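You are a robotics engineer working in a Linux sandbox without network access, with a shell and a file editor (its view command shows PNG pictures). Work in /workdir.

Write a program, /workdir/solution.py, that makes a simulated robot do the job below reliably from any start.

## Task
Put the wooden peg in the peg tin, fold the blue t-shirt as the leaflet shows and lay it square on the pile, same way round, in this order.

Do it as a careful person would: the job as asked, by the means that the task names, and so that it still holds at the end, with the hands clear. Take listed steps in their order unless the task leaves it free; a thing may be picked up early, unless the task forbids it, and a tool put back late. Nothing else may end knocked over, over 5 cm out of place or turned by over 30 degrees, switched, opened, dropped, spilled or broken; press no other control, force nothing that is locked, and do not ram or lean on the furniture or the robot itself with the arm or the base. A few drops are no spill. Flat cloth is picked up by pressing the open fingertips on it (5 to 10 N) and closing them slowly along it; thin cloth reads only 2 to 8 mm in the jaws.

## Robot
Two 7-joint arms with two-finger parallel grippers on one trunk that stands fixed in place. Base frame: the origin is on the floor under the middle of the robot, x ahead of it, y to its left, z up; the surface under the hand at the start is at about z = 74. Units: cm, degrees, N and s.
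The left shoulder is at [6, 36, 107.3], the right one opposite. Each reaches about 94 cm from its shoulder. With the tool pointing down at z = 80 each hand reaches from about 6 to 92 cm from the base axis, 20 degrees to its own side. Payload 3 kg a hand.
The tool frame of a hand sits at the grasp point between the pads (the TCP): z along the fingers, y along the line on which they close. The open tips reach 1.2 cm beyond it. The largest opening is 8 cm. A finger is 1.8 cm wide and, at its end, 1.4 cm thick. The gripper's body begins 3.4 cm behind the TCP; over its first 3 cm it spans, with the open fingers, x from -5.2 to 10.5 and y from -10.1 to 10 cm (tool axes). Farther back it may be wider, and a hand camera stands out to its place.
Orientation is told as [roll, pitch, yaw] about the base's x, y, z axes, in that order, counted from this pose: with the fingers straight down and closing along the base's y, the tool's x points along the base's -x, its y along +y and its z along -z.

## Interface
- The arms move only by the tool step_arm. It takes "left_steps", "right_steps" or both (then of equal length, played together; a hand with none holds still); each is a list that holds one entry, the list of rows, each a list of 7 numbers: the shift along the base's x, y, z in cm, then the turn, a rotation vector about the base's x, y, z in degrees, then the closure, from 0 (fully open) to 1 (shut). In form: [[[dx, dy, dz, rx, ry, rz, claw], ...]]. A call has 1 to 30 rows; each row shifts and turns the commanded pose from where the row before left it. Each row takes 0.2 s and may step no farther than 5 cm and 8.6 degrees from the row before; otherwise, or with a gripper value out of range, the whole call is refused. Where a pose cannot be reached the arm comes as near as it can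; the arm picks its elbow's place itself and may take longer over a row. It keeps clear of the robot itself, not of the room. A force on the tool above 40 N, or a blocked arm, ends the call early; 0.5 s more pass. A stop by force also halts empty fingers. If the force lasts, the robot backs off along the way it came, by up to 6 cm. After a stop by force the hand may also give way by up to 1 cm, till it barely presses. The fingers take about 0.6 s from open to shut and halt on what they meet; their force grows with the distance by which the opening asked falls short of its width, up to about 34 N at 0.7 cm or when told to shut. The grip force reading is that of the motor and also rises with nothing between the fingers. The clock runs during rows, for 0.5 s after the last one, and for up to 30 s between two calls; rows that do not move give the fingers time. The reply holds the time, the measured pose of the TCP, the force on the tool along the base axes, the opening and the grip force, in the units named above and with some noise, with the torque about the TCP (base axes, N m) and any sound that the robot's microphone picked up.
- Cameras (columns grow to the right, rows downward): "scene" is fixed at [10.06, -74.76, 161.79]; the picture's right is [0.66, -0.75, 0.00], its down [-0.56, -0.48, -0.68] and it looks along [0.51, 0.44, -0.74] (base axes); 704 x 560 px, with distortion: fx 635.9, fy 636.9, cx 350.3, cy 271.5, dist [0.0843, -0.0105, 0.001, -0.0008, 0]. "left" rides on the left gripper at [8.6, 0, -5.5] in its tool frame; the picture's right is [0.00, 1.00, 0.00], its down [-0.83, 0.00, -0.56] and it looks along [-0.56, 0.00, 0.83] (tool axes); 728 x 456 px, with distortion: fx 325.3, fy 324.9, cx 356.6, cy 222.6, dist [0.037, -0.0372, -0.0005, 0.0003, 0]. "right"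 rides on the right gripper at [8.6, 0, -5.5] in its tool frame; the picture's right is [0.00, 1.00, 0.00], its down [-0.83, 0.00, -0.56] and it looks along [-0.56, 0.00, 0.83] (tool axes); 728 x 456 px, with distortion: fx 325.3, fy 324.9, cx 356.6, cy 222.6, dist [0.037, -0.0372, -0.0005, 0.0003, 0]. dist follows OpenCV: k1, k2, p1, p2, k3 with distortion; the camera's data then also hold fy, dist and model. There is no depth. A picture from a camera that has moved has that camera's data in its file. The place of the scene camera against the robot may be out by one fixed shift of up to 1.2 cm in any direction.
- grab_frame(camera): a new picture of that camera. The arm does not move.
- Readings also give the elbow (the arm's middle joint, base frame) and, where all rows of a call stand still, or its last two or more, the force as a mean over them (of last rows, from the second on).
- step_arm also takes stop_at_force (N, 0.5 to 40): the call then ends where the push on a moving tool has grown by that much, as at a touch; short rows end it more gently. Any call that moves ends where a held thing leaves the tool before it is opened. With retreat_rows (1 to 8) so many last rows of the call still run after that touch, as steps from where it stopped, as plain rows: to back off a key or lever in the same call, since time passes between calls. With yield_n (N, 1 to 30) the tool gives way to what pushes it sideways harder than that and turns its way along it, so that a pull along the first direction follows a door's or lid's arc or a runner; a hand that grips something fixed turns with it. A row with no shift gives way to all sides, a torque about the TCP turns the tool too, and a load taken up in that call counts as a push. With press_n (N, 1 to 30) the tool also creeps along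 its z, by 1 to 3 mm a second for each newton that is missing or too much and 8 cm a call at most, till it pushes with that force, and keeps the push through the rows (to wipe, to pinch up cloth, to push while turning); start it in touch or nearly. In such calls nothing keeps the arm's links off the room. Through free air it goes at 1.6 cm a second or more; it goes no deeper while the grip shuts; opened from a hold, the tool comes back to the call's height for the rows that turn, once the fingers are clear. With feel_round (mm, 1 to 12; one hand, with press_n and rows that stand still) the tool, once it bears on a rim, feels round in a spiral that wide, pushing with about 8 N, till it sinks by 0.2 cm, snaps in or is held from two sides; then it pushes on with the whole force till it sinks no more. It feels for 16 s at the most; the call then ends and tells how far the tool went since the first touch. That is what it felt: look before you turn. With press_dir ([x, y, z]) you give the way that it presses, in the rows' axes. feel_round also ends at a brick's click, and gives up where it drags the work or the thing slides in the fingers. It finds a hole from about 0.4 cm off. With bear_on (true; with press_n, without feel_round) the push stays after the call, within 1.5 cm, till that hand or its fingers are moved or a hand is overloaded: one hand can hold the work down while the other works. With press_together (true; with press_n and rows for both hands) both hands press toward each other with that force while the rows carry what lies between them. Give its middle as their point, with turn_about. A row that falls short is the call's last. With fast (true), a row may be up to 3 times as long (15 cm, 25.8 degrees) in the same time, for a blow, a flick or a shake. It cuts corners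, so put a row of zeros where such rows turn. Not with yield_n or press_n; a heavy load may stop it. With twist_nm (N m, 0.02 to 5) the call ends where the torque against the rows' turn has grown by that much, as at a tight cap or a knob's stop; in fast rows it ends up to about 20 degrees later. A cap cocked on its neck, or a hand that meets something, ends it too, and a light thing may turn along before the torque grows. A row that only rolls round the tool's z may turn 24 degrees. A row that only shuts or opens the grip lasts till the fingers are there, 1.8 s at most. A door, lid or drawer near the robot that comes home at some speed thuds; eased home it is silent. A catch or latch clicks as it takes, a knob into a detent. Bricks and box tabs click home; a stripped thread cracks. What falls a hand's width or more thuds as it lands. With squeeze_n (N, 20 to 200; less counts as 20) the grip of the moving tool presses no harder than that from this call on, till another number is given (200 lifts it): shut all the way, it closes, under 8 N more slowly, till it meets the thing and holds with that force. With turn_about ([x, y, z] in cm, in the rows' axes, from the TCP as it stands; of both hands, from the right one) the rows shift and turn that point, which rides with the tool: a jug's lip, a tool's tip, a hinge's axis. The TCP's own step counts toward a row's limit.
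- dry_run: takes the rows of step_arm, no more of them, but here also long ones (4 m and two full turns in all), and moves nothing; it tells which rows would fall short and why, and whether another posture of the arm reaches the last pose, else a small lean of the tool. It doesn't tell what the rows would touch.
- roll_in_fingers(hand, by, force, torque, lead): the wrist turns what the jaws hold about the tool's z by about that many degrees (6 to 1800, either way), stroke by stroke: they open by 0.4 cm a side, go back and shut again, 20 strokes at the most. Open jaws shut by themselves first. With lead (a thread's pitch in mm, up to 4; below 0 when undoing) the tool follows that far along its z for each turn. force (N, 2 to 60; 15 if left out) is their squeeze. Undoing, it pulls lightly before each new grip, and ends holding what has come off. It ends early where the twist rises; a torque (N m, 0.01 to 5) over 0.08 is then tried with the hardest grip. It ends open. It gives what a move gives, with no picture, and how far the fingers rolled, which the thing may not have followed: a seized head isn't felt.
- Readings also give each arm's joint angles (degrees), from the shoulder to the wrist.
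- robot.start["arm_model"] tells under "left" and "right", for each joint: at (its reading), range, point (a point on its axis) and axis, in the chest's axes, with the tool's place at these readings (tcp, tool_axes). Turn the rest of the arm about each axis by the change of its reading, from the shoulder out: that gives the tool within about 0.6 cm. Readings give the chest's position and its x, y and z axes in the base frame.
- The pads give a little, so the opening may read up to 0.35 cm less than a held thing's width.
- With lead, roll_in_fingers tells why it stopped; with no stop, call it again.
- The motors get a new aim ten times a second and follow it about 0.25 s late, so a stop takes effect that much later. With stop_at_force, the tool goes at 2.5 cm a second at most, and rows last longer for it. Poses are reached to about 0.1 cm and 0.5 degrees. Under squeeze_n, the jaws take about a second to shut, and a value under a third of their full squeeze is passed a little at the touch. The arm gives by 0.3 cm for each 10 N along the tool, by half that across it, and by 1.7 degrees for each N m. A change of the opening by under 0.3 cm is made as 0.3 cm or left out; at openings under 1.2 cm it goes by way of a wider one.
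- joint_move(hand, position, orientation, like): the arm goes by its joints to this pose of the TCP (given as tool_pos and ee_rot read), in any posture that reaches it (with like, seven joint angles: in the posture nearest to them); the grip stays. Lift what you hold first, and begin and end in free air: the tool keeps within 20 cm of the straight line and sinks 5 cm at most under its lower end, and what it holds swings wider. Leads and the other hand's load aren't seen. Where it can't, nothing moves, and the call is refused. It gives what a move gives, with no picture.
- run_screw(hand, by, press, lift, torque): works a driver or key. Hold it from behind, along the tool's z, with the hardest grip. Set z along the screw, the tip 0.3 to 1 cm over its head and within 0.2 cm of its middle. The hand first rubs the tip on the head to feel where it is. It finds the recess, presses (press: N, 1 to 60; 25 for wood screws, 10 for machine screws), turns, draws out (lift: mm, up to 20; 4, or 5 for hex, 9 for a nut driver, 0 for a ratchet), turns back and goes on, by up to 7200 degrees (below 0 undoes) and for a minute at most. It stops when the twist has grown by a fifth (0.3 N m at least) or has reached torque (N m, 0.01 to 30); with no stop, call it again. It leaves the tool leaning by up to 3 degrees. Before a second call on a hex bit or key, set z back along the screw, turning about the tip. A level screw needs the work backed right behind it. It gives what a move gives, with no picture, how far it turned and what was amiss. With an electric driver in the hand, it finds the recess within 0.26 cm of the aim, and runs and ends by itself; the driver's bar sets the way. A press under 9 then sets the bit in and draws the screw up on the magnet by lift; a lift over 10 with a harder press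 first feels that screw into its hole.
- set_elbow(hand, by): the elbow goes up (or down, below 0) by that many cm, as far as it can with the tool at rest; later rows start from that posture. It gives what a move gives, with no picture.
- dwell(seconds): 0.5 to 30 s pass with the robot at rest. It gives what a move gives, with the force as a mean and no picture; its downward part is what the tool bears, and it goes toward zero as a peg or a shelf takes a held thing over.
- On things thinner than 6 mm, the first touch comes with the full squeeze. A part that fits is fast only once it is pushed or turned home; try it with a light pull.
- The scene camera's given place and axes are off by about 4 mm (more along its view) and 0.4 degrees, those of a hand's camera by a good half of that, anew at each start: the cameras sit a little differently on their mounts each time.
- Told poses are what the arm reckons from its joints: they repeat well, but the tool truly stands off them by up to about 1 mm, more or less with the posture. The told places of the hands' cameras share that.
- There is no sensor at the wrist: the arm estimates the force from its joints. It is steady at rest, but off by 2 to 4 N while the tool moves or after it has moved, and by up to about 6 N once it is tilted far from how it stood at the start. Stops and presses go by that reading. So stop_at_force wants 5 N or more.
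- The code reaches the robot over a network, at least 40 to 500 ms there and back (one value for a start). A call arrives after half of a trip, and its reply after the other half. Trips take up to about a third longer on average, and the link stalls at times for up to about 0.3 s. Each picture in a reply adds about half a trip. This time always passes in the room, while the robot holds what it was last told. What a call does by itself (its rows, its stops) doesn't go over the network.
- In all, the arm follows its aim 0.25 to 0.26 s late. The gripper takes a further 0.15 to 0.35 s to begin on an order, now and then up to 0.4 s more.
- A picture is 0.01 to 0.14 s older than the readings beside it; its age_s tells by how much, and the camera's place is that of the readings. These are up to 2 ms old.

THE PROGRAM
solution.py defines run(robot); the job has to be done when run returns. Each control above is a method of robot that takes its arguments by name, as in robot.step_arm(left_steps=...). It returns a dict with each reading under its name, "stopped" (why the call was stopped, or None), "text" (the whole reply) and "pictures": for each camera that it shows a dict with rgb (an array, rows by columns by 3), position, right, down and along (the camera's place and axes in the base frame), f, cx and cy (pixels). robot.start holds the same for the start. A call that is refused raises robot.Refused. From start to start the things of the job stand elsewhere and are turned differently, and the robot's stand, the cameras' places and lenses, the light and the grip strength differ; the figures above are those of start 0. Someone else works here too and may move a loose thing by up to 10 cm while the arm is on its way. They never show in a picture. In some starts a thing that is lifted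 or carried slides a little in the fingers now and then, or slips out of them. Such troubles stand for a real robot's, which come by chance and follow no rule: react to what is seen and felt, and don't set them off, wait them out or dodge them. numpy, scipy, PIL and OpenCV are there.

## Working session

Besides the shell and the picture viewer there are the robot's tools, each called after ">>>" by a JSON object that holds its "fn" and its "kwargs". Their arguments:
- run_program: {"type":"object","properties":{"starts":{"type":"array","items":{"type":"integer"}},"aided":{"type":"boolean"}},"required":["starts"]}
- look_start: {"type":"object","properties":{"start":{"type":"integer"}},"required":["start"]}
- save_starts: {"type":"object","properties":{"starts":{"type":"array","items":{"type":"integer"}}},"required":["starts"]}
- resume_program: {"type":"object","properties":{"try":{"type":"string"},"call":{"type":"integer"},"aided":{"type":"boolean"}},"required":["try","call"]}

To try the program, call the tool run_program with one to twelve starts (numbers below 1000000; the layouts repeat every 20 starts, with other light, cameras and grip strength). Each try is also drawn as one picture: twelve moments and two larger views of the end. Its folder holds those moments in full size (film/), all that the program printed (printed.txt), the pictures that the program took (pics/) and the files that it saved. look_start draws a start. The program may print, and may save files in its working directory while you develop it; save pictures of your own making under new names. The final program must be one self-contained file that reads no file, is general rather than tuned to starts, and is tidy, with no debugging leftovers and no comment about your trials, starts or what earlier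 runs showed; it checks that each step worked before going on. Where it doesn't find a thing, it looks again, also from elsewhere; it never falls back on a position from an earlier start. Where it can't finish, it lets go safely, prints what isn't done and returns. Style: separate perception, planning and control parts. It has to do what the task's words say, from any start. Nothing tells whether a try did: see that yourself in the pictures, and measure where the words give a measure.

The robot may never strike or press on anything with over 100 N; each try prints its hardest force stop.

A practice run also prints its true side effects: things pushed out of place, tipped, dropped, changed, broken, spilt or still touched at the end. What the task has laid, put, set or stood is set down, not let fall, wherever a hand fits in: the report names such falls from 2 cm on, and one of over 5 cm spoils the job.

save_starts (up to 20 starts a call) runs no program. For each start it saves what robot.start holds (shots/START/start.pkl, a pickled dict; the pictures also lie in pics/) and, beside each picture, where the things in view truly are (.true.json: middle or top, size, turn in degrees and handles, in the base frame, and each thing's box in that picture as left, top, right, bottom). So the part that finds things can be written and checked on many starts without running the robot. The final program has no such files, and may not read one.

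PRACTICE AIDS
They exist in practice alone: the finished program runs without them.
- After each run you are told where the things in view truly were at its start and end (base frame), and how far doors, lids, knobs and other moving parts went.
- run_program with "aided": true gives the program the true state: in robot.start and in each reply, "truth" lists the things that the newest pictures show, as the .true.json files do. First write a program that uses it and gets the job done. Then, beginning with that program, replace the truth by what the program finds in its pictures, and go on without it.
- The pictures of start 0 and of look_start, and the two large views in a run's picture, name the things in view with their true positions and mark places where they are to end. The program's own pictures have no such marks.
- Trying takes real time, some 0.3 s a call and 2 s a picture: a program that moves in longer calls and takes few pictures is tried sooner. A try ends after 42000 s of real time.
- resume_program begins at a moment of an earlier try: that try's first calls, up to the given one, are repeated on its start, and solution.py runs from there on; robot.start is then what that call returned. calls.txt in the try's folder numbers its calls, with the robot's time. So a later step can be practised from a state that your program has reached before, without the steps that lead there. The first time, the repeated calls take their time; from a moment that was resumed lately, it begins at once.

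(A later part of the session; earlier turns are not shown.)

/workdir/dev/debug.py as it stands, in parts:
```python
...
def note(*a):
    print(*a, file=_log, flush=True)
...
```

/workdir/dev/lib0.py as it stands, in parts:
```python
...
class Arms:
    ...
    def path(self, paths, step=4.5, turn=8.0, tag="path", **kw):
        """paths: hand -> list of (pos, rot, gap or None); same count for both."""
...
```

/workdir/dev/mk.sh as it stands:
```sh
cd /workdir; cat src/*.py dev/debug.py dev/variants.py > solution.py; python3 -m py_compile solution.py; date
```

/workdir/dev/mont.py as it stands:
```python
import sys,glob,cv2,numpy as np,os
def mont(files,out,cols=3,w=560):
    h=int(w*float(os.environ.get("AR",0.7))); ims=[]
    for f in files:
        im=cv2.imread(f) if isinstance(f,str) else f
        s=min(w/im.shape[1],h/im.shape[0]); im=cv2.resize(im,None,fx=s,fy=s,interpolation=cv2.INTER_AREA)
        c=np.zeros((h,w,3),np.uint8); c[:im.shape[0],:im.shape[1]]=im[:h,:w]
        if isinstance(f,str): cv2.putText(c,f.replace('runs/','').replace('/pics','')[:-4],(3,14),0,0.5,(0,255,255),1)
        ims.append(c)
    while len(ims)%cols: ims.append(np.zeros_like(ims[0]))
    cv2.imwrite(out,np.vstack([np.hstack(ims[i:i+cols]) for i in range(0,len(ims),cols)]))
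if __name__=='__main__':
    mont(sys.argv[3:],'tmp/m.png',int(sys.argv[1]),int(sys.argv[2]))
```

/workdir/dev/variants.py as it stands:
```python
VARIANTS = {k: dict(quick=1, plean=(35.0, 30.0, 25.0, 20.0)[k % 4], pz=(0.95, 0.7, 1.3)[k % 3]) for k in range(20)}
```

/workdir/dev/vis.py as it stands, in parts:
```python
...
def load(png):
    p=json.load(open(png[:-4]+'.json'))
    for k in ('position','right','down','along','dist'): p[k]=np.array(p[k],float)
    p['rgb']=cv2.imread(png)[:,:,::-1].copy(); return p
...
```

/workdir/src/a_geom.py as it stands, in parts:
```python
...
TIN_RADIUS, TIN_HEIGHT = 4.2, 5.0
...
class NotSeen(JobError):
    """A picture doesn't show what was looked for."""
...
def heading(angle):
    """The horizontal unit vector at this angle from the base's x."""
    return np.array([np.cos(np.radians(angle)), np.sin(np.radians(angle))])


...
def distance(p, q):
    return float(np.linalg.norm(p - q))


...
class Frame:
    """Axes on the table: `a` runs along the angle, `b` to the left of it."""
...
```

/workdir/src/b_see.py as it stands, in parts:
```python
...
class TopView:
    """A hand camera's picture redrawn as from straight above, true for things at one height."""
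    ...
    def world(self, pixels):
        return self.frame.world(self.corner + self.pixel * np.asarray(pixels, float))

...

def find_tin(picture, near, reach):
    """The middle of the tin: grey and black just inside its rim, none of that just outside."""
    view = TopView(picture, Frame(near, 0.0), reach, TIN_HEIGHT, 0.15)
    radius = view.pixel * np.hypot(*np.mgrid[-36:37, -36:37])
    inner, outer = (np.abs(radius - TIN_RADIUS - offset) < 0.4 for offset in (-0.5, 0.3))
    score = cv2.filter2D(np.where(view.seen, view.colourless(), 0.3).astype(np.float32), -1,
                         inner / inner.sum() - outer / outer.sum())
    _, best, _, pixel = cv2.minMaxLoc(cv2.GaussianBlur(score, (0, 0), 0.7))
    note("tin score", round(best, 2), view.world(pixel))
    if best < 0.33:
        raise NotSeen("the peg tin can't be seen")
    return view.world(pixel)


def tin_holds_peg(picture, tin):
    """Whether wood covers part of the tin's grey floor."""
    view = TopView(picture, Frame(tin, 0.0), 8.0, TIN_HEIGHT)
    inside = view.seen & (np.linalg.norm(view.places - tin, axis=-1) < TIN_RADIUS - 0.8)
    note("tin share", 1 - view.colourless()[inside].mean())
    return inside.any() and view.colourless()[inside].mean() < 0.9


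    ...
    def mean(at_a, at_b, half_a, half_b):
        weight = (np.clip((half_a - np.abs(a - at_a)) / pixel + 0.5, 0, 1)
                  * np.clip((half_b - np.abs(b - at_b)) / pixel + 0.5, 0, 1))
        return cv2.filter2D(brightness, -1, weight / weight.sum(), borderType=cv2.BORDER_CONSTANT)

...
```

```bash
cd /workdir && for k in 8 9 11 12 13 16 17 18 19; do echo "== $k"; grep -E "^layout|PUSH" runs/011_start$k/log.txt | cut -c1-260; grep "feel_along" runs/011_start$k/log.txt | tail -1 | cut -c1-200; done; for k in 10 14 15; do echo "=== $k"; cut -c1-190 runs/011_start$k/log.txt | grep -v "^ *File\|^    " | tail -28; done
```

```text
== 8
layout 8 {'quick': 1, 'plean': 35.0, 'pz': 1.3}
PUSH True [-1.5, 2.6, 1.0] [0.1, -0.04, 0.19]
t=45.3 run/push_pile/feel_along | r [43.8, -55.3, 75.4] [0, 35, 110] F[-2, 3, 1] gap 8.00 gf 0 q[-15, 22, -9, 144, -116, 24, -19]
== 9
layout 9 {'quick': 1, 'plean': 30.0, 'pz': 0.95}
PUSH True [1.6, -0.3, -0.8] [0.04, 0.12, -0.04]
t=63.4 run/push_pile/feel_along | r [48.4, -64.2, 75.2] [0, 30, 56] F[2, 0, -1] gap 7.99 gf 0 q[-17, 32, -10, 127, -46, 35, -41]
== 11
layout 11 {'quick': 1, 'plean': 20.0, 'pz': 1.3}
PUSH True [0.1, 0.3, -0.1] [-0.06, -0.01, -0.05]
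t=52.1 run/push_pile/feel_along | r [53.4, -57.1, 75.4] [0, 20, 84] F[0, 0, 0] gap 8.01 gf 0 q[-13, 30, -10, 131, -48, 20, -61]
== 12
layout 12 {'quick': 1, 'plean': 35.0, 'pz': 0.95}
PUSH True [1.6, -1.7, 1.7] [0.07, 0.0, 0.07]
t=49.0 run/push_pile/feel_along | r [50.6, -51.5, 75.1] [0, 35, 98] F[2, -2, 2] gap 7.99 gf 0 q[-5, 27, -10, 137, -85, 28, -30]
== 13
layout 13 {'quick': 1, 'plean': 30.0, 'pz': 0.7}
PUSH False [-1.4, 2.1, -0.2] [-0.11, -0.07, -0.11]
t=55.3 run/push_pile/feel_along | r [59.7, -66.4, 74.7] [0, 30, 113] F[-1, 2, 0] gap 8.00 gf 0 q[-21, 40, -11, 114, -78, 11, -66]
== 16
layout 16 {'quick': 1, 'plean': 35.0, 'pz': 0.7}
PUSH False [-0.3, -2.2, 2.3] [0.35, 0.02, -0.05]
t=49.0 run/push_pile/feel_along | r [56.5, -65.8, 74.6] [0, 35, 74] F[0, -2, 2] gap 7.99 gf 0 q[-16, 39, -9, 115, -56, 36, -48]
== 17
layout 17 {'quick': 1, 'plean': 30.0, 'pz': 1.3}
PUSH True [-1.9, 1.0, -3.0] [-0.21, -0.19, 0.33]
t=60.7 run/push_pile/feel_along | r [38.2, -49.9, 75.5] [0, 30, 104] F[-2, 1, -3] gap 7.99 gf 0 q[-7, 17, -13, 154, -109, 22, -15]
== 18
layout 18 {'quick': 1, 'plean': 25.0, 'pz': 0.95}
PUSH True [-2.3, 1.5, 1.4] [-0.25, -0.33, 0.4]
t=48.0 run/push_pile/feel_along | r [43.9, -45.2, 75.1] [0, 25, 77] F[-2, 2, 1] gap 7.99 gf 0 q[0, 21, -10, 148, -60, 25, -29]
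== 19
layout 19 {'quick': 1, 'plean': 20.0, 'pz': 0.7}
PUSH False [0.2, 0.8, -0.6] [-0.02, 0.2, -0.13]
t=49.9 run/push_pile/feel_along | r [45.8, -66.6, 74.7] [0, 20, 100] F[0, 1, -1] gap 8.00 gf 0 q[-26, 30, -16, 134, -74, 5, -66]
=== 10
layout 10 {'quick': 1, 'plean': 25.0, 'pz': 0.7}
t=1.9 run/run/follow | l [48.2, 14.0, 112.7] [0, 20, 0] F[0, 0, -2] gap 8.00 gf 0 q[13, -3, 10, 110, 8, 92, 22] | r [47.7, -31.9, 122.7] [0, 20, 0] F[1, 2, -2] gap 8.00 gf 0 q[3, -11, 1, 103
t=3.0 put_peg_in_tin/look/follow | l [48.0, 14.0, 112.8] [0, 20, 0] F[0, 0, -2] gap 8.00 gf 0 q[13, -3, 10, 110, 8, 92, 22]
   truth {'centre': [55.3, -26.3, 74.2], 'top_z': 74.8, 'own_corners': [[33.2, -44.3, 74.2], [31.2, -11.1, 74.2], [65.3, -0.5, 74.3], [68.3, -50.8, 74.3]], 'neck': [75.6, -25.1, 74.2]}
tin score 0.71 [41.7 14.8]
t=4.9 put_peg_in_tin/look/follow | l [48.1, 14.0, 112.8] [0, 20, 0] F[0, 1, -1] gap 8.00 gf 0 q[13, -3, 10, 109, 8, 92, 22]
   truth {'centre': [55.3, -26.3, 74.2], 'top_z': 74.8, 'own_corners': [[33.2, -44.3, 74.2], [31.2, -11.1, 74.2], [65.3, -0.5, 74.3], [68.3, -50.8, 74.3]], 'neck': [75.6, -25.1, 74.2]}
peg score 1.03 [63.2  6. ] -40.0
t=9.3 pick_up_peg/look/follow | l [65.3, 6.0, 90.9] [1, 20, 0] F[0, 2, 0] gap 8.00 gf 0 q[18, 42, 10, 76, 2, 80, 25]
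peg score 1.04 [63.2  6. ] -40.0
t=12.3 put_peg_in_tin/pick_up_peg/follow | l [64.3, 5.0, 81.9] [0, 22, -40] F[1, -1, 0] gap 4.00 gf 0 q[21, 52, 12, 74, -13, 78, -5]
peg score 1.01 [63.2  5.8] -40.0
t=14.4 put_peg_in_tin/pick_up_peg/follow | l [64.3, 5.1, 77.1] [0, 22, -40] F[-1, 0, 0] gap 4.00 gf 0 q[21, 56, 11, 73, -13, 74, -4]
t=16.4 put_peg_in_tin/pick_up_peg/feel_along | l [64.2, 5.1, 74.4] [0, 22, -40] F[0, 1, 0] gap 4.00 gf 0 q[22, 59, 11, 72, -14, 72, -4]
t=17.9 put_peg_in_tin/pick_up_peg/set_gap | l [64.2, 5.1, 74.4] [0, 22, -40] F[0, 0, 0] gap 0.00 gf 24 q[22, 59, 11, 72, -14, 72, -4]
t=19.4 put_peg_in_tin/pick_up_peg/set_gap | l [64.2, 5.1, 74.4] [0, 22, -40] F[0, 1, 0] gap 4.00 gf 0 q[22, 59, 11, 72, -14, 72, -4]
t=20.8 put_peg_in_tin/pick_up_peg/follow | l [64.3, 5.1, 84.0] [0, 22, -40] F[0, 1, -1] gap 4.00 gf 0 q[21, 49, 11, 75, -13, 78, -5]
t=24.1 put_peg_in_tin/look/follow | l [48.1, 13.9, 112.8] [0, 20, 0] F[0, 0, -1] gap 8.00 gf 0 q[13, -2, 10, 109, 8, 92, 23]
   truth {'centre': [55.3, -26.3, 74.2], 'top_z': 74.8, 'own_corners': [[33.2, -44.3, 74.2], [31.2, -11.1, 74.2], [65.3, -0.5, 74.3], [68.3, -50.8, 74.3]], 'neck': [75.6, -25.1, 74.2]}
tin score 0.71 [41.7 14.8]
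t=26.8 put_peg_in_tin/look/follow | l [48.1, 14.0, 112.8] [0, 20, 0] F[1, 0, -1] gap 8.00 gf 0 q[13, -3, 10, 110, 8, 92, 22]
   truth {'centre': [55.3, -26.3, 74.2], 'top_z': 74.8, 'own_corners': [[33.2, -44.3, 74.2], [31.2, -11.1, 74.2], [65.3, -0.5, 74.3], [68.3, -50.8, 74.3]], 'neck': [75.6, -25.1, 74.2]}
peg score 0.99 [71.8  6. ] -62.5
t=32.1 pick_up_peg/look/follow | l [40.5, 39.7, 100.1] [0, 2, 0] F[1, 0, 0] gap 8.00 gf 0 q[0, -31, -6, 158, -4, 55, -3] | r [69.4, -0.4, 95.9] [0, 20, 0] F[2, 1, 0] gap 8.00 gf 0 q[24, 64, 
   !! ['right hand out of reach, approached as far as the arm can: row 11 (row 11: the arm is stretched; short by 4.8 cm and 0.0 degrees)']
Traceback (most recent call last):
<run_path>.JobError: the left hand didn't get where it was sent

=== 14
peg score 0.68 [49.8 21.8] 82.5
t=7.7 pick_up_peg/look/follow | l [52.0, 21.7, 90.8] [0, 20, 0] F[1, 0, 0] gap 8.00 gf 0 q[8, 12, 8, 124, 4, 63, 13]
peg score 0.76 [50. 22.] 80.0
t=11.8 put_peg_in_tin/pick_up_peg/follow | l [49.7, 20.6, 81.9] [0, 22, -100] F[1, 2, 0] gap 4.01 gf 0 q[12, 16, 12, 138, -40, 39, -42]
peg score 0.69 [50.4 22. ] 82.5
t=13.6 put_peg_in_tin/pick_up_peg/follow | l [49.7, 20.6, 77.0] [0, 22, -100] F[0, 1, -1] gap 4.01 gf 0 q[14, 24, 9, 135, -47, 35, -35]
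t=15.5 put_peg_in_tin/pick_up_peg/feel_along | l [49.9, 20.6, 75.3] [0, 22, -100] F[0, 2, 0] gap 4.01 gf 0 q[14, 27, 8, 134, -49, 34, -34]
   !! ["stopped in row 3 (left hand): the force on the tool changed by as much as was asked; the commanded pose now lies on the row's line, as far along as the tool got"]
t=17.0 put_peg_in_tin/pick_up_peg/set_gap | l [49.7, 20.7, 75.3] [0, 22, -100] F[0, 0, 2] gap 1.25 gf 23 q[14, 27, 8, 135, -50, 34, -33]
t=20.9 put_peg_in_tin/pick_up_peg/carry | l [52.2, 22.0, 90.7] [0, 20, 0] F[2, 0, -2] gap 1.25 gf 23 q[8, 12, 8, 124, 4, 63, 12]
t=24.6 set_peg_down/look/carry | l [40.3, 18.7, 94.7] [0, 20, -114] F[2, 2, 0] gap 1.25 gf 23 q[19, -16, 15, 155, -21, 46, -65]
   truth {'centre': [58.6, -14.6, 74.2], 'top_z': 74.8, 'own_corners': [[37.0, -33.2, 74.2], [34.1, 0.0, 74.2], [67.9, 11.5, 74.3], [72.2, -38.8, 74.3]], 'neck': [78.8, -12.9, 74.2]}
tin score 0.38 [30.6  19.75]
t=27.3 put_peg_in_tin/set_peg_down/carry | l [29.1, 17.5, 85.1] [0, -28, -124] F[1, -1, 0] gap 1.25 gf 23 q[49, -13, -21, 170, 47, 33, -137]
tin score 0.25 [27.45 23.95]
t=30.0 set_peg_down/look/carry | l [29.7, 18.4, 94.8] [0, 20, -124] F[0, 1, -2] gap 1.25 gf 24 q[15, -40, 37, 170, 4, 48, -82]
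   truth {'centre': [58.6, -14.6, 74.2], 'top_z': 74.8, 'own_corners': [[37.0, -33.2, 74.2], [34.1, 0.0, 74.2], [67.9, 11.5, 74.3], [72.2, -38.8, 74.3]], 'neck': [78.8, -12.9, 74.2]}
tin score 0.57 [40.95 20.5 ]
t=32.5 put_peg_in_tin/set_peg_down/carry | l [39.8, 17.9, 85.0] [0, -28, -114] F[0, -1, 0] gap 1.25 gf 23 q[19, 1, 2, 154, 50, 38, -137]
tin score 0.32 [40.95 19.9 ]
t=35.1 set_peg_down/look/carry | l [40.3, 19.1, 94.7] [0, 20, -114] F[-1, 1, -2] gap 1.25 gf 23 q[10, -17, 24, 155, -18, 46, -68]
   truth {'centre': [58.6, -14.6, 74.2], 'top_z': 74.8, 'own_corners': [[37.0, -33.2, 74.2], [34.1, 0.0, 74.2], [67.9, 11.5, 74.3], [72.2, -38.8, 74.3]], 'neck': [78.8, -12.9, 74.2]}
tin score 0.37 [30.6  20.05]
t=37.7 put_peg_in_tin/set_peg_down/carry | l [29.2, 17.7, 85.1] [0, -28, -123] F[2, -1, -1] gap 1.25 gf 23 q[39, -12, -11, 170, 50, 35, -138]
tin score 0.2 [27.45 23.8 ]
Traceback (most recent call last):
<run_path>.JobError: the tin doesn't stay where it is seen

=== 15
   truth {'centre': [50.1, -19.4, 74.2], 'top_z': 74.8, 'own_corners': [[28.2, -37.7, 74.2], [25.8, -4.5, 74.2], [59.8, 6.6, 74.3], [63.4, -43.8, 74.3]], 'neck': [70.3, -18.0, 74.2]}
peg score 0.86 [34.6 16.4] 2.5
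t=8.1 pick_up_peg/look/follow | l [36.8, 16.4, 90.7] [0, 20, 0] F[-1, -2, 1] gap 8.01 gf 0 q[15, -6, 13, 148, 13, 56, 19]
peg score 0.87 [34.2 16.6] 2.5
t=10.0 put_peg_in_tin/pick_up_peg/follow | l [35.5, 16.7, 82.1] [0, 22, 2] F[-1, -3, 2] gap 4.00 gf 0 q[16, 7, 13, 151, 15, 43, 18]
peg score 0.58 [34.  16.6] 5.0
t=11.3 put_peg_in_tin/pick_up_peg/follow | l [35.6, 16.6, 76.9] [0, 22, 2] F[-1, -1, 1] gap 4.00 gf 0 q[16, 16, 13, 150, 14, 34, 18]
t=12.9 put_peg_in_tin/pick_up_peg/feel_along | l [35.6, 16.7, 74.5] [0, 22, 3] F[0, -2, 2] gap 4.00 gf 0 q[17, 21, 12, 149, 13, 31, 19]
t=14.2 put_peg_in_tin/pick_up_peg/set_gap | l [35.6, 16.7, 74.4] [1, 22, 3] F[-1, -2, 2] gap 1.52 gf 41 q[17, 21, 12, 149, 13, 30, 19]
t=15.6 put_peg_in_tin/pick_up_peg/carry | l [36.3, 16.7, 90.8] [0, 20, 0] F[-2, 0, -1] gap 1.52 gf 41 q[15, -7, 13, 150, 14, 56, 18]
t=19.0 set_peg_down/look/carry | l [42.4, 24.1, 94.9] [0, 20, -105] F[-3, -1, 0] gap 1.52 gf 41 q[17, -16, 8, 154, -24, 48, -63]
   truth {'centre': [50.1, -19.4, 74.2], 'top_z': 74.8, 'own_corners': [[28.2, -37.7, 74.2], [25.8, -4.5, 74.2], [59.8, 6.6, 74.3], [63.4, -43.8, 74.3]], 'neck': [70.3, -18.0, 74.2]}
tin score 0.38 [42.6 26.5]
t=21.1 put_peg_in_tin/set_peg_down/carry | l [41.9, 23.8, 85.1] [0, -28, -104] F[-2, -2, 0] gap 1.52 gf 41 q[29, 0, -18, 155, 50, 38, -137]
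tin score 0.47 [54.15  8.5 ]
t=23.3 set_peg_down/look/carry | l [42.2, 25.0, 94.8] [0, 20, -105] F[0, 1, 0] gap 1.52 gf 42 q[18, -17, 6, 155, -24, 48, -63]
   truth {'centre': [50.1, -19.4, 74.2], 'top_z': 74.8, 'own_corners': [[28.2, -37.7, 74.2], [25.8, -4.5, 74.2], [59.8, 6.6, 74.3], [63.4, -43.8, 74.3]], 'neck': [70.3, -18.0, 74.2]}
tin score 0.36 [42.6 26.5]
t=25.2 put_peg_in_tin/set_peg_down/carry | l [41.9, 23.8, 85.0] [0, -28, -104] F[-1, -2, 0] gap 1.52 gf 41 q[32, 0, -20, 155, 50, 38, -136]
tin score 0.49 [54.15  8.5 ]
t=27.1 set_peg_down/look/carry | l [42.2, 25.1, 94.8] [0, 20, -105] F[0, -1, 0] gap 1.52 gf 41 q[20, -17, 4, 155, -25, 48, -63]
   truth {'centre': [50.1, -19.4, 74.2], 'top_z': 74.8, 'own_corners': [[28.2, -37.7, 74.2], [25.8, -4.5, 74.2], [59.8, 6.6, 74.3], [63.4, -43.8, 74.3]], 'neck': [70.3, -18.0, 74.2]}
tin score 0.37 [42.6 26.5]
t=29.2 put_peg_in_tin/set_peg_down/carry | l [41.9, 23.7, 84.9] [0, -28, -104] F[-1, 0, 1] gap 1.52 gf 40 q[34, 0, -22, 155, 51, 38, -137]
tin score 0.41 [54.    8.65]
Traceback (most recent call last):
<run_path>.JobError: the tin doesn't stay where it is seen
```

```bash
cd /workdir && ls runs/011_start14/pics runs/011_start15/pics | head -60; for k in 8 9 11 12 13 16 17 18 19; do grep -E "tin s|NOT SEEN" runs/011_start$k/log.txt | tr '\n' ';' | cut -c1-300; echo; done; grep -hE "Room|choice|Meeting" runs/011_start*/log.txt | sed 's/array//g; s/np.float64//g' | sed -E 's/([0-9]\.[0-9])[0-9]+/\1/g' | cut -c1-230
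```

```text
runs/011_start14/pics:
000_left.json
000_left.png
000_right.json
000_right.png
000_scene.json
000_scene.png
003_left.json
003_left.png
005_left.json
005_left.png
008_left.json
008_left.png
010_left.json
010_left.png
018_left.json
018_left.png
021_left.json
021_left.png
023_left.json
023_left.png
026_left.json
026_left.png
028_left.json
028_left.png
031_left.json
031_left.png

runs/011_start15/pics:
000_left.json
000_left.png
000_right.json
000_right.png
000_scene.json
000_scene.png
003_left.json
003_left.png
005_left.json
005_left.png
008_left.json
008_left.png
010_left.json
010_left.png
017_left.json
017_left.png
020_left.json
020_left.png
022_left.json
022_left.png
024_left.json
024_left.png
027_left.json
027_left.png
029_left.json
029_left.png
tin score 0.66 [68.25 11.5 ];tin score 0.45 [68.4 11.5];tin score 0.65 [68.4  11.65];tin score 0.68 [68.25 11.5 ];tin share 0.48881524440762225;

tin score 0.6 [63.9  6.1];tin score 0.58 [64.05  6.1 ];tin score 0.42 [64.5   6.25];tin score 0.62 [64.5  6.1];tin score 0.67 [64.65  6.4 ];tin share 0.43634355150510906;

tin score 0.65 [57.75 12.4 ];tin score 0.53 [57.9 13. ];tin score 0.62 [57.9 13. ];tin score 0.76 [57.9  13.15];tin share 0.29944751381215473;

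tin score 0.73 [48.3 11.2];tin score 0.35 [48.45 11.2 ];tin score 0.35 [48.6  11.05];tin score 0.53 [48.9 11.8];tin share 0.4460093896713615;

tin score 0.46 [65.4 22.9];tin score 0.47 [65.7 23.2];tin score 0.47 [66.  22.9];tin score 0.52 [66.15 23.35];tin share 0.33029549848108253;

tin score 0.58 [57.   2.5];tin score 0.36 [57.45  2.2 ];tin score 0.44 [57.45  2.05];tin score 0.69 [57.6  2.2];tin share 0.381767955801105;

tin score 0.63 [58.65 26.35];tin score 0.45 [58.95 26.05];tin score 0.66 [58.95 26.05];tin score 0.7 [59.25 26.5 ];tin share 0.5570284451808892;

tin score 0.68 [51.9  19.45];tin score 0.43 [52.05 19.9 ];tin score 0.59 [52.05 19.9 ];tin score 0.7 [52.2 20.2];tin share 0.37486187845303864;

tin score 0.81 [34.05 17.05];tin score 0.4 [34.05 16.9 ];tin score 0.4 [34.05 16.9 ];tin score 0.75 [34.05 17.05];tin share 0.33692350179508423;

Room(tin=([57.9 , 13.1]), leaflet=([ 74.6, -30.8]), front=(25.8)) Frame(origin=([ 52.6, -64.4]), angle=-4.9)
choice [26.7 22.4 -0. ] worst margin 2.0 #14
Meeting(home=Frame(origin=([ 52.6, -64.5]), angle=-4.3), length=(26.7), turn=(22.4), stagger=(-0.0)) Frame(origin=([ 49.4, -38.1]), angle=(18.0)) Frame(origin=([ 42.4 , -16.7]), angle=(18.0))
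Room(tin=([48.9, 11.8]), leaflet=([ 72.3, -28.4]), front=(26.1)) Frame(origin=([ 51.5, -58.4]), angle=9.4)
choice [18.4 10.5  1.2] worst margin 2.0 #14
Meeting(home=Frame(origin=([ 51.7, -58.9]), angle=9.9), length=(18.3), turn=(10.5), stagger=(1.1)) Frame(origin=([ 46.9, -41.2]), angle=(20.4)) Frame(origin=([ 40.1, -19.7]), angle=(20.4))
Room(tin=([66.1, 23.3]), leaflet=([ 82.1, -35.9]), front=(35.3)) Frame(origin=([ 58.9, -66.1]), angle=27.7)
choice [ 30.8 -14.1   5.8] worst margin 1.7 #7
Meeting(home=Frame(origin=([ 59.3, -66.5]), angle=27.9), length=(30.8), turn=(-14.1), stagger=(5.8)) Frame(origin=([ 48.3, -37.7  ]), angle=(13.8)) Frame(origin=([ 48.6, -14.5]), angle=(13.8))
Room(tin=([57.6,  2.2]), leaflet=([ 78.9, -49.0]), front=(39.2)) Frame(origin=([ 55.7, -65.2]), angle=-11.3)
choice [44.1 15.9  2.5] worst margin 2.0 #13
Meeting(home=Frame(origin=([ 56.0, -65.7]), angle=-10.8), length=(44.1), turn=(15.8), stagger=(2.5)) Frame(origin=([ 58.2, -21.7]), angle=(5.0)) Frame(origin=([58.7,  0.8]), angle=(5.0))
Room(tin=([59.2, 26.5 ]), leaflet=([ 72.4, -32.1]), front=(22.5)) Frame(origin=([ 40.2, -57.3]), angle=14.1)
choice [10.3  6.3  8.2] worst margin 2.0 #17
Meeting(home=Frame(origin=([ 40.1, -57.8]), angle=14.4), length=(10.3), turn=(6.3), stagger=(8.2)) Frame(origin=([ 37.0, -47.9]), angle=(20.8)) Frame(origin=([ 36.7, -24.0]), angle=(20.8))
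Room(tin=([52.2, 20.2]), leaflet=([ 69.2 , -35.0]), front=(25.4)) Frame(origin=([ 42.2 , -52.4]), angle=-11.9)
choice [35.8 -8.  -2.9] worst margin 0.2 #26
Meeting(home=Frame(origin=([ 42.2, -52.7]), angle=-11.4), length=(35.7), turn=(-8.0), stagger=(-2.8)) Frame(origin=([ 51.7, -18.2]), angle=(-19.5)) Frame(origin=([56.5  ,  3.8]), angle=(-19.5))
Room(tin=([34.0, 17.0]), leaflet=([ 73.7, -34.0]), front=(23.9)) Frame(origin=([ 45.3, -66.2]), angle=14.5)
choice [20.9  5.2  7.3] worst margin 2.0 #14
Meeting(home=Frame(origin=([ 45.3 , -66.6]), angle=15.0), length=(20.8), turn=(5.1), stagger=(7.3)) Frame(origin=([ 38.9, -46.7]), angle=(20.2)) Frame(origin=([ 38.0, -23.1]), angle=(20.2))
Room(tin=([68.2, 11.5 ]), leaflet=([ 70.7, -49.2]), front=(28.1)) Frame(origin=([ 46.9, -63.6]), angle=19.9)
choice [19.4 -2.4  8.4] worst margin 0.8 #7
Meeting(home=Frame(origin=([ 47.0 , -64.0]), angle=20.2), length=(19.4), turn=(-2.4), stagger=(8.4)) Frame(origin=([ 40.6, -45.7]), angle=(17.8)) Frame(origin=([ 41.8, -21.7]), angle=(17.8))
Room(tin=([64.6,  6.4 ]), leaflet=([ 72.0, -52.0  ]), front=(29.1)) Frame(origin=([ 45.2, -68.2  ]), angle=-31.9)
choice [33.4 46.3 -0.3] worst margin 2.0 #14
Meeting(home=Frame(origin=([ 45.2, -68.5]), angle=-31.3), length=(33.4), turn=(46.2), stagger=(-0.2)) Frame(origin=([ 49.9, -36.4]), angle=(14.9)) Frame(origin=([ 43.8, -14.7]), angle=(14.9))
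```

```bash
cd /workdir && python3 dev/mont.py 3 600 runs/011_start14/pics/0{10,18,21}_left.png runs/011_start15/pics/0{10,17,20}_left.png
```

```text
(no output)
```

View /workdir/tmp/m.png

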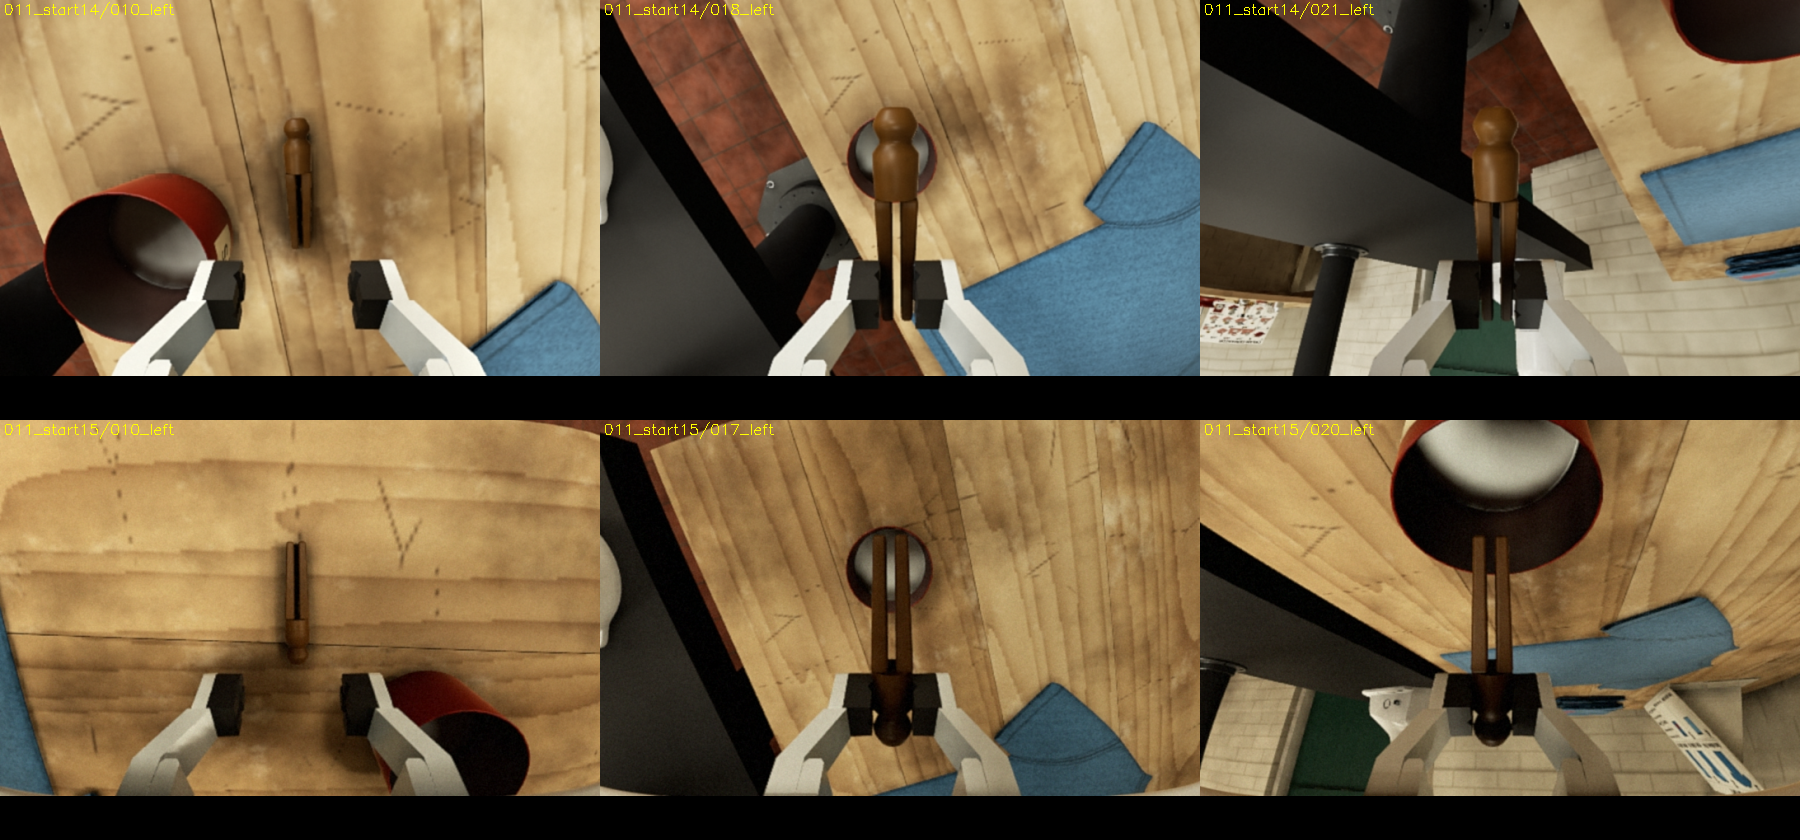

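```bash
cd /workdir && python3 - <<'E'
s=open('src/b_see.py').read()
old=s[s.index('def find_tin'):s.index('def tin_holds_peg')]
new='''def find_tin(picture, near, reach, least_score=0.33):
    """The middle of the tin: grey and black just inside its rim all round, but not just outside."""
    view = TopView(picture, Frame(near, 0.0), reach + TIN_RADIUS + 1.0, TIN_HEIGHT, 0.15)
    colourless = np.where(view.seen, view.colourless(), 0.3).astype(np.float32)
    grid = view.pixel * np.dstack(np.mgrid[-36:37, -36:37])
    halves = []
    for angle in range(0, 360, 60):
        inner, outer = ((np.abs(np.linalg.norm(grid, axis=-1) - TIN_RADIUS - offset) < 0.4)
                        & (grid @ heading(angle) > 0) for offset in (-0.5, 0.3))
        halves.append(cv2.filter2D(colourless, -1, inner / inner.sum() - outer / outer.sum()))
    score = cv2.GaussianBlur((np.mean(halves, axis=0) + np.min(halves, axis=0)) / 2, (0, 0), 0.7)
    _, best, _, pixel = cv2.minMaxLoc(score * (np.linalg.norm(view.places - near, axis=-1) < reach))
    note("tin score", round(best, 2), view.world(pixel))
    if best < least_score:
        raise NotSeen("the peg tin can't be seen")
    return view.world(pixel)


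'''
s=s.replace(old,new)
open('src/b_see.py','w').write(s)
E
sh dev/mk.sh; cat > dev/t_tin.py <<'E'
import sys,glob,pickle,json,re,numpy as np,os,cv2
sys.path.insert(0,'/workdir'); os.chdir('/workdir/tmp'); import solution as S
os.chdir('/workdir')
log=[]; S.note=lambda *a: log.append(a)
def ldpic(f,gap=8):
    p=json.load(open(f[:-4]+'.json')); p['rgb']=np.ascontiguousarray(cv2.imread(f)[:,:,::-1]); p['gap']=gap; return p
if __name__=='__main__':
  tins={8:(68.3,11.4),9:(64.4,6.1),10:(41.6,15.1),11:(57.9,12.7),12:(48.4,11.3),13:(66.2,23.1),14:(41.0,20.1),15:(42.8,26.7),16:(57.4,2.2),17:(58.8,26.1),18:(52.2,19.8),19:(33.9,17.1)}
  for k,t in tins.items():
    t=np.array(t); out=str(k)
    for f in sorted(glob.glob(f'runs/011_start{k}/pics/*left.png'))[2:9]:
        p=ldpic(f,8 if int(os.path.basename(f)[:3])<12 else 1.5)
        a=S.find_tin(p,t,2.5,-1); s=log[-1][1]
        worst=0
        for ang in range(0,360,45):
            S.find_tin(p,t+16*S.heading(ang),13,-1); worst=max(worst,log[-1][1])
        out+=' | %.2f/%.1f f%.2f'%(s,S.distance(a,t),worst)
    print(out)
E
python3 dev/t_tin.py
```

```text
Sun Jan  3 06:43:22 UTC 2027Traceback (most recent call last):
  File "/workdir/dev/t_tin.py", line 13, in <module>
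    a=S.find_tin(p,t,2.5,-1); s=log[-1][1]
  File "/workdir/solution.py", line 223, in find_tin
    colourless = np.where(view.seen, view.colourless(), 0.3).astype(np.float32)
                                     ~~~~~~~~~~~~~~~^^
  File "/workdir/solution.py", line 197, in colourless
    reddish = (self.red > 2.2 * self.green) & (self.red > 0.3 * self.on_wood(self.red))
                                                                ~~~~~~~~~~~~^^^^^^^^^^
  File "/workdir/solution.py", line 191, in on_wood
    raise NotSeen("the table can't be seen")
solution.NotSeen: the table can't be seen
```

```bash
cd /workdir && python3 - <<'E'
s=open('dev/t_tin.py').read()
s=s.replace("if __name__","_f=S.find_tin\ndef ft(p,n,r,l):\n    try: return _f(p,n,r,l)\n    except S.NotSeen: log.append(('',0.0)); return n\nS.find_tin=ft\nif __name__")
open('dev/t_tin.py','w').write(s)
E
python3 dev/t_tin.py; python3 dev/t_see.py | cut -c58-
```

```text
8 | 0.52/0.2 f0.06 | 0.00/0.0 f0.05 | 0.00/0.0 f0.05 | 0.38/0.1 f0.08 | 0.63/0.3 f0.10 | 0.58/0.1 f0.11 | 0.58/0.1 f0.10
9 | 0.39/0.2 f0.08 | 0.01/2.5 f0.05 | 0.00/0.0 f0.12 | 0.09/0.7 f0.14 | 0.08/1.4 f0.13 | 0.00/0.0 f0.11 | 0.00/0.0 f0.06
10 | 0.61/0.2 f0.08 | 0.00/0.0 f0.03 | 0.00/0.0 f0.13 | 0.63/0.4 f0.08 | 0.63/0.4 f0.08
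11 | 0.42/0.3 f0.06 | 0.35/0.3 f0.10 | 0.00/2.5 f0.10 | 0.40/0.4 f0.08 | 0.55/0.3 f0.24 | 0.63/0.6 f0.13 | 0.63/0.4 f0.10
12 | 0.67/0.1 f0.06 | 0.71/0.1 f0.08 | 0.44/0.1 f0.11 | 0.37/0.3 f0.19 | 0.34/0.3 f0.27 | 0.52/0.5 f0.19 | 0.57/0.5 f0.19
13 | 0.30/1.1 f0.20 | 0.03/2.1 f0.10 | 0.02/2.4 f0.13 | 0.32/0.3 f0.09 | 0.41/0.2 f0.18 | 0.38/0.3 f0.09 | 0.42/0.3 f0.09
14 | 0.54/0.1 f0.23 | 0.46/0.4 f0.08 | 0.11/2.1 f0.08 | 0.33/0.3 f0.31 | 0.08/0.1 f0.14 | 0.74/0.3 f0.30 | 0.45/0.1 f0.18
15 | 0.54/1.0 f0.27 | 0.25/0.6 f0.18 | 0.05/2.5 f0.12 | 0.38/0.1 f0.22 | 0.33/0.2 f0.20 | 0.34/0.1 f0.20 | 0.31/0.2 f0.21
16 | 0.57/0.6 f0.18 | 0.12/0.6 f0.13 | 0.03/1.3 f0.17 | 0.38/0.1 f0.24 | 0.41/0.1 f0.28 | 0.63/0.3 f0.25 | 0.63/0.3 f0.25
17 | 0.44/0.3 f0.37 | 0.45/0.4 f0.13 | 0.13/2.5 f0.12 | 0.38/0.3 f0.08 | 0.64/0.3 f0.24 | 0.57/0.6 f0.11 | 0.55/0.6 f0.11
18 | 0.58/0.5 f0.07 | 0.22/0.1 f0.07 | 0.01/2.4 f0.14 | 0.36/0.1 f0.17 | 0.55/0.1 f0.17 | 0.62/0.6 f0.10 | 0.58/0.6 f0.10
19 | 0.74/0.1 f0.06 | 0.38/0.3 f0.11 | 0.00/2.4 f0.14 | 0.37/0.3 f0.22 | 0.63/0.1 f0.11 | 0.73/0.3 f0.20 | 0.70/0.3 f0.20
rv T0.63/0.6 h0.00 P1.05/0.8 peg P1.06/0.2 hove P0.96/0.4 tin T0.52/0.3 over T0.35/0.2 done T0.62/0.3 h0.26 P0.20/-
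rv T0.52/0.3 h0.02 P0.89/0.3 peg P0.86/0.3 hove P1.00/0.3 tin T0.54/0.1 over T0.43/0.1 done T0.61/0.1 h0.32 P-0.00/-
surv T0.65/0.3 h0.00 P1.08/0.7 peg P1.02/0.4 hove P1.01/0.7 tin T0.57/0.3 over T0.53/0.3 done T0.26/- h1.00 P-0.00/-
urv T0.62/0.5 h0.04 P0.67/0.5 peg P0.71/0.4 hove P0.56/0.4 tin T0.56/0.3 over T0.51/0.3 done T0.58/0.4 h0.30 P-0.00/-
urv T0.64/0.0 h0.00 P0.55/0.7 peg P0.66/0.4 hove P0.64/0.6 tin T0.60/0.1 over T0.51/0.1 done T0.63/0.1 h0.18 P-0.00/-
rv T0.59/0.1 h0.03 P0.69/0.3 peg P0.75/0.2 hove P0.79/0.6 tin T0.63/0.2 over T0.53/0.4 done T0.71/0.3 h0.28 P0.14/-
urv T0.69/0.3 h0.01 P0.88/0.2 peg P0.93/0.2 hove P0.91/0.2 tin T0.50/0.3 over T0.32/- done T0.58/0.3 h0.22 P-0.00/-
rv T0.52/0.2 h0.14 P0.80/0.2 peg P0.82/0.2 hove P0.72/0.3 tin T0.56/0.1 over T0.56/0.2 done T0.64/0.1 h0.20 P0.27/-
rv T0.63/0.4 h0.02 P0.70/0.1 peg P0.78/0.3 hove P0.69/0.2 tin T0.57/0.1 over T0.43/0.1 done T0.62/0.3 h0.27 P-0.00/-
v T0.56/0.4 h0.00 P0.60/0.1 peg P0.75/0.0 hove P0.60/0.6 tin T0.63/0.3 over T0.47/0.4 done T0.76/0.3 h0.29 P0.27/-
rv T0.62/0.2 h0.01 P1.00/0.3 peg P0.86/0.3 hove P0.98/0.0 tin T0.60/0.3 over T0.47/0.3 done T0.64/0.1 h0.37 P-0.00/-
urv T0.53/0.3 h0.08 P0.97/0.3 peg P0.98/0.0 hove P1.04/0.2 tin T0.47/0.2 over T0.46/0.2 done T0.61/0.2 h0.30 P-0.00/-
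```

```bash
cd /workdir && cat > tmp/t.py <<'E'
import sys; sys.path.insert(0,'/workdir/dev')
from t_tin import *
from mont import mont
ims=[]
for k,i,t in ((13,2,(66.2,23.1)),(13,7,(66.2,23.1)),(17,2,(58.8,26.1)),(14,5,(41,20)),(16,6,(57.4,2.2)),(15,2,(42.8,26.7))):
    f=sorted(glob.glob(f'runs/011_start{k}/pics/*left.png'))[i]; p=ldpic(f)
    v=S.TopView(p,S.Frame(np.array(t),0.),26.,5.,0.15)
    ims.append(np.hstack([v.rgb[...,::-1],np.dstack([v.colourless()*255]*3).astype(np.uint8)]))
os.environ['AR']='0.5'; mont(ims,'tmp/m.png',3,640)
E
python3 tmp/t.py
```

```text
(no output)
```

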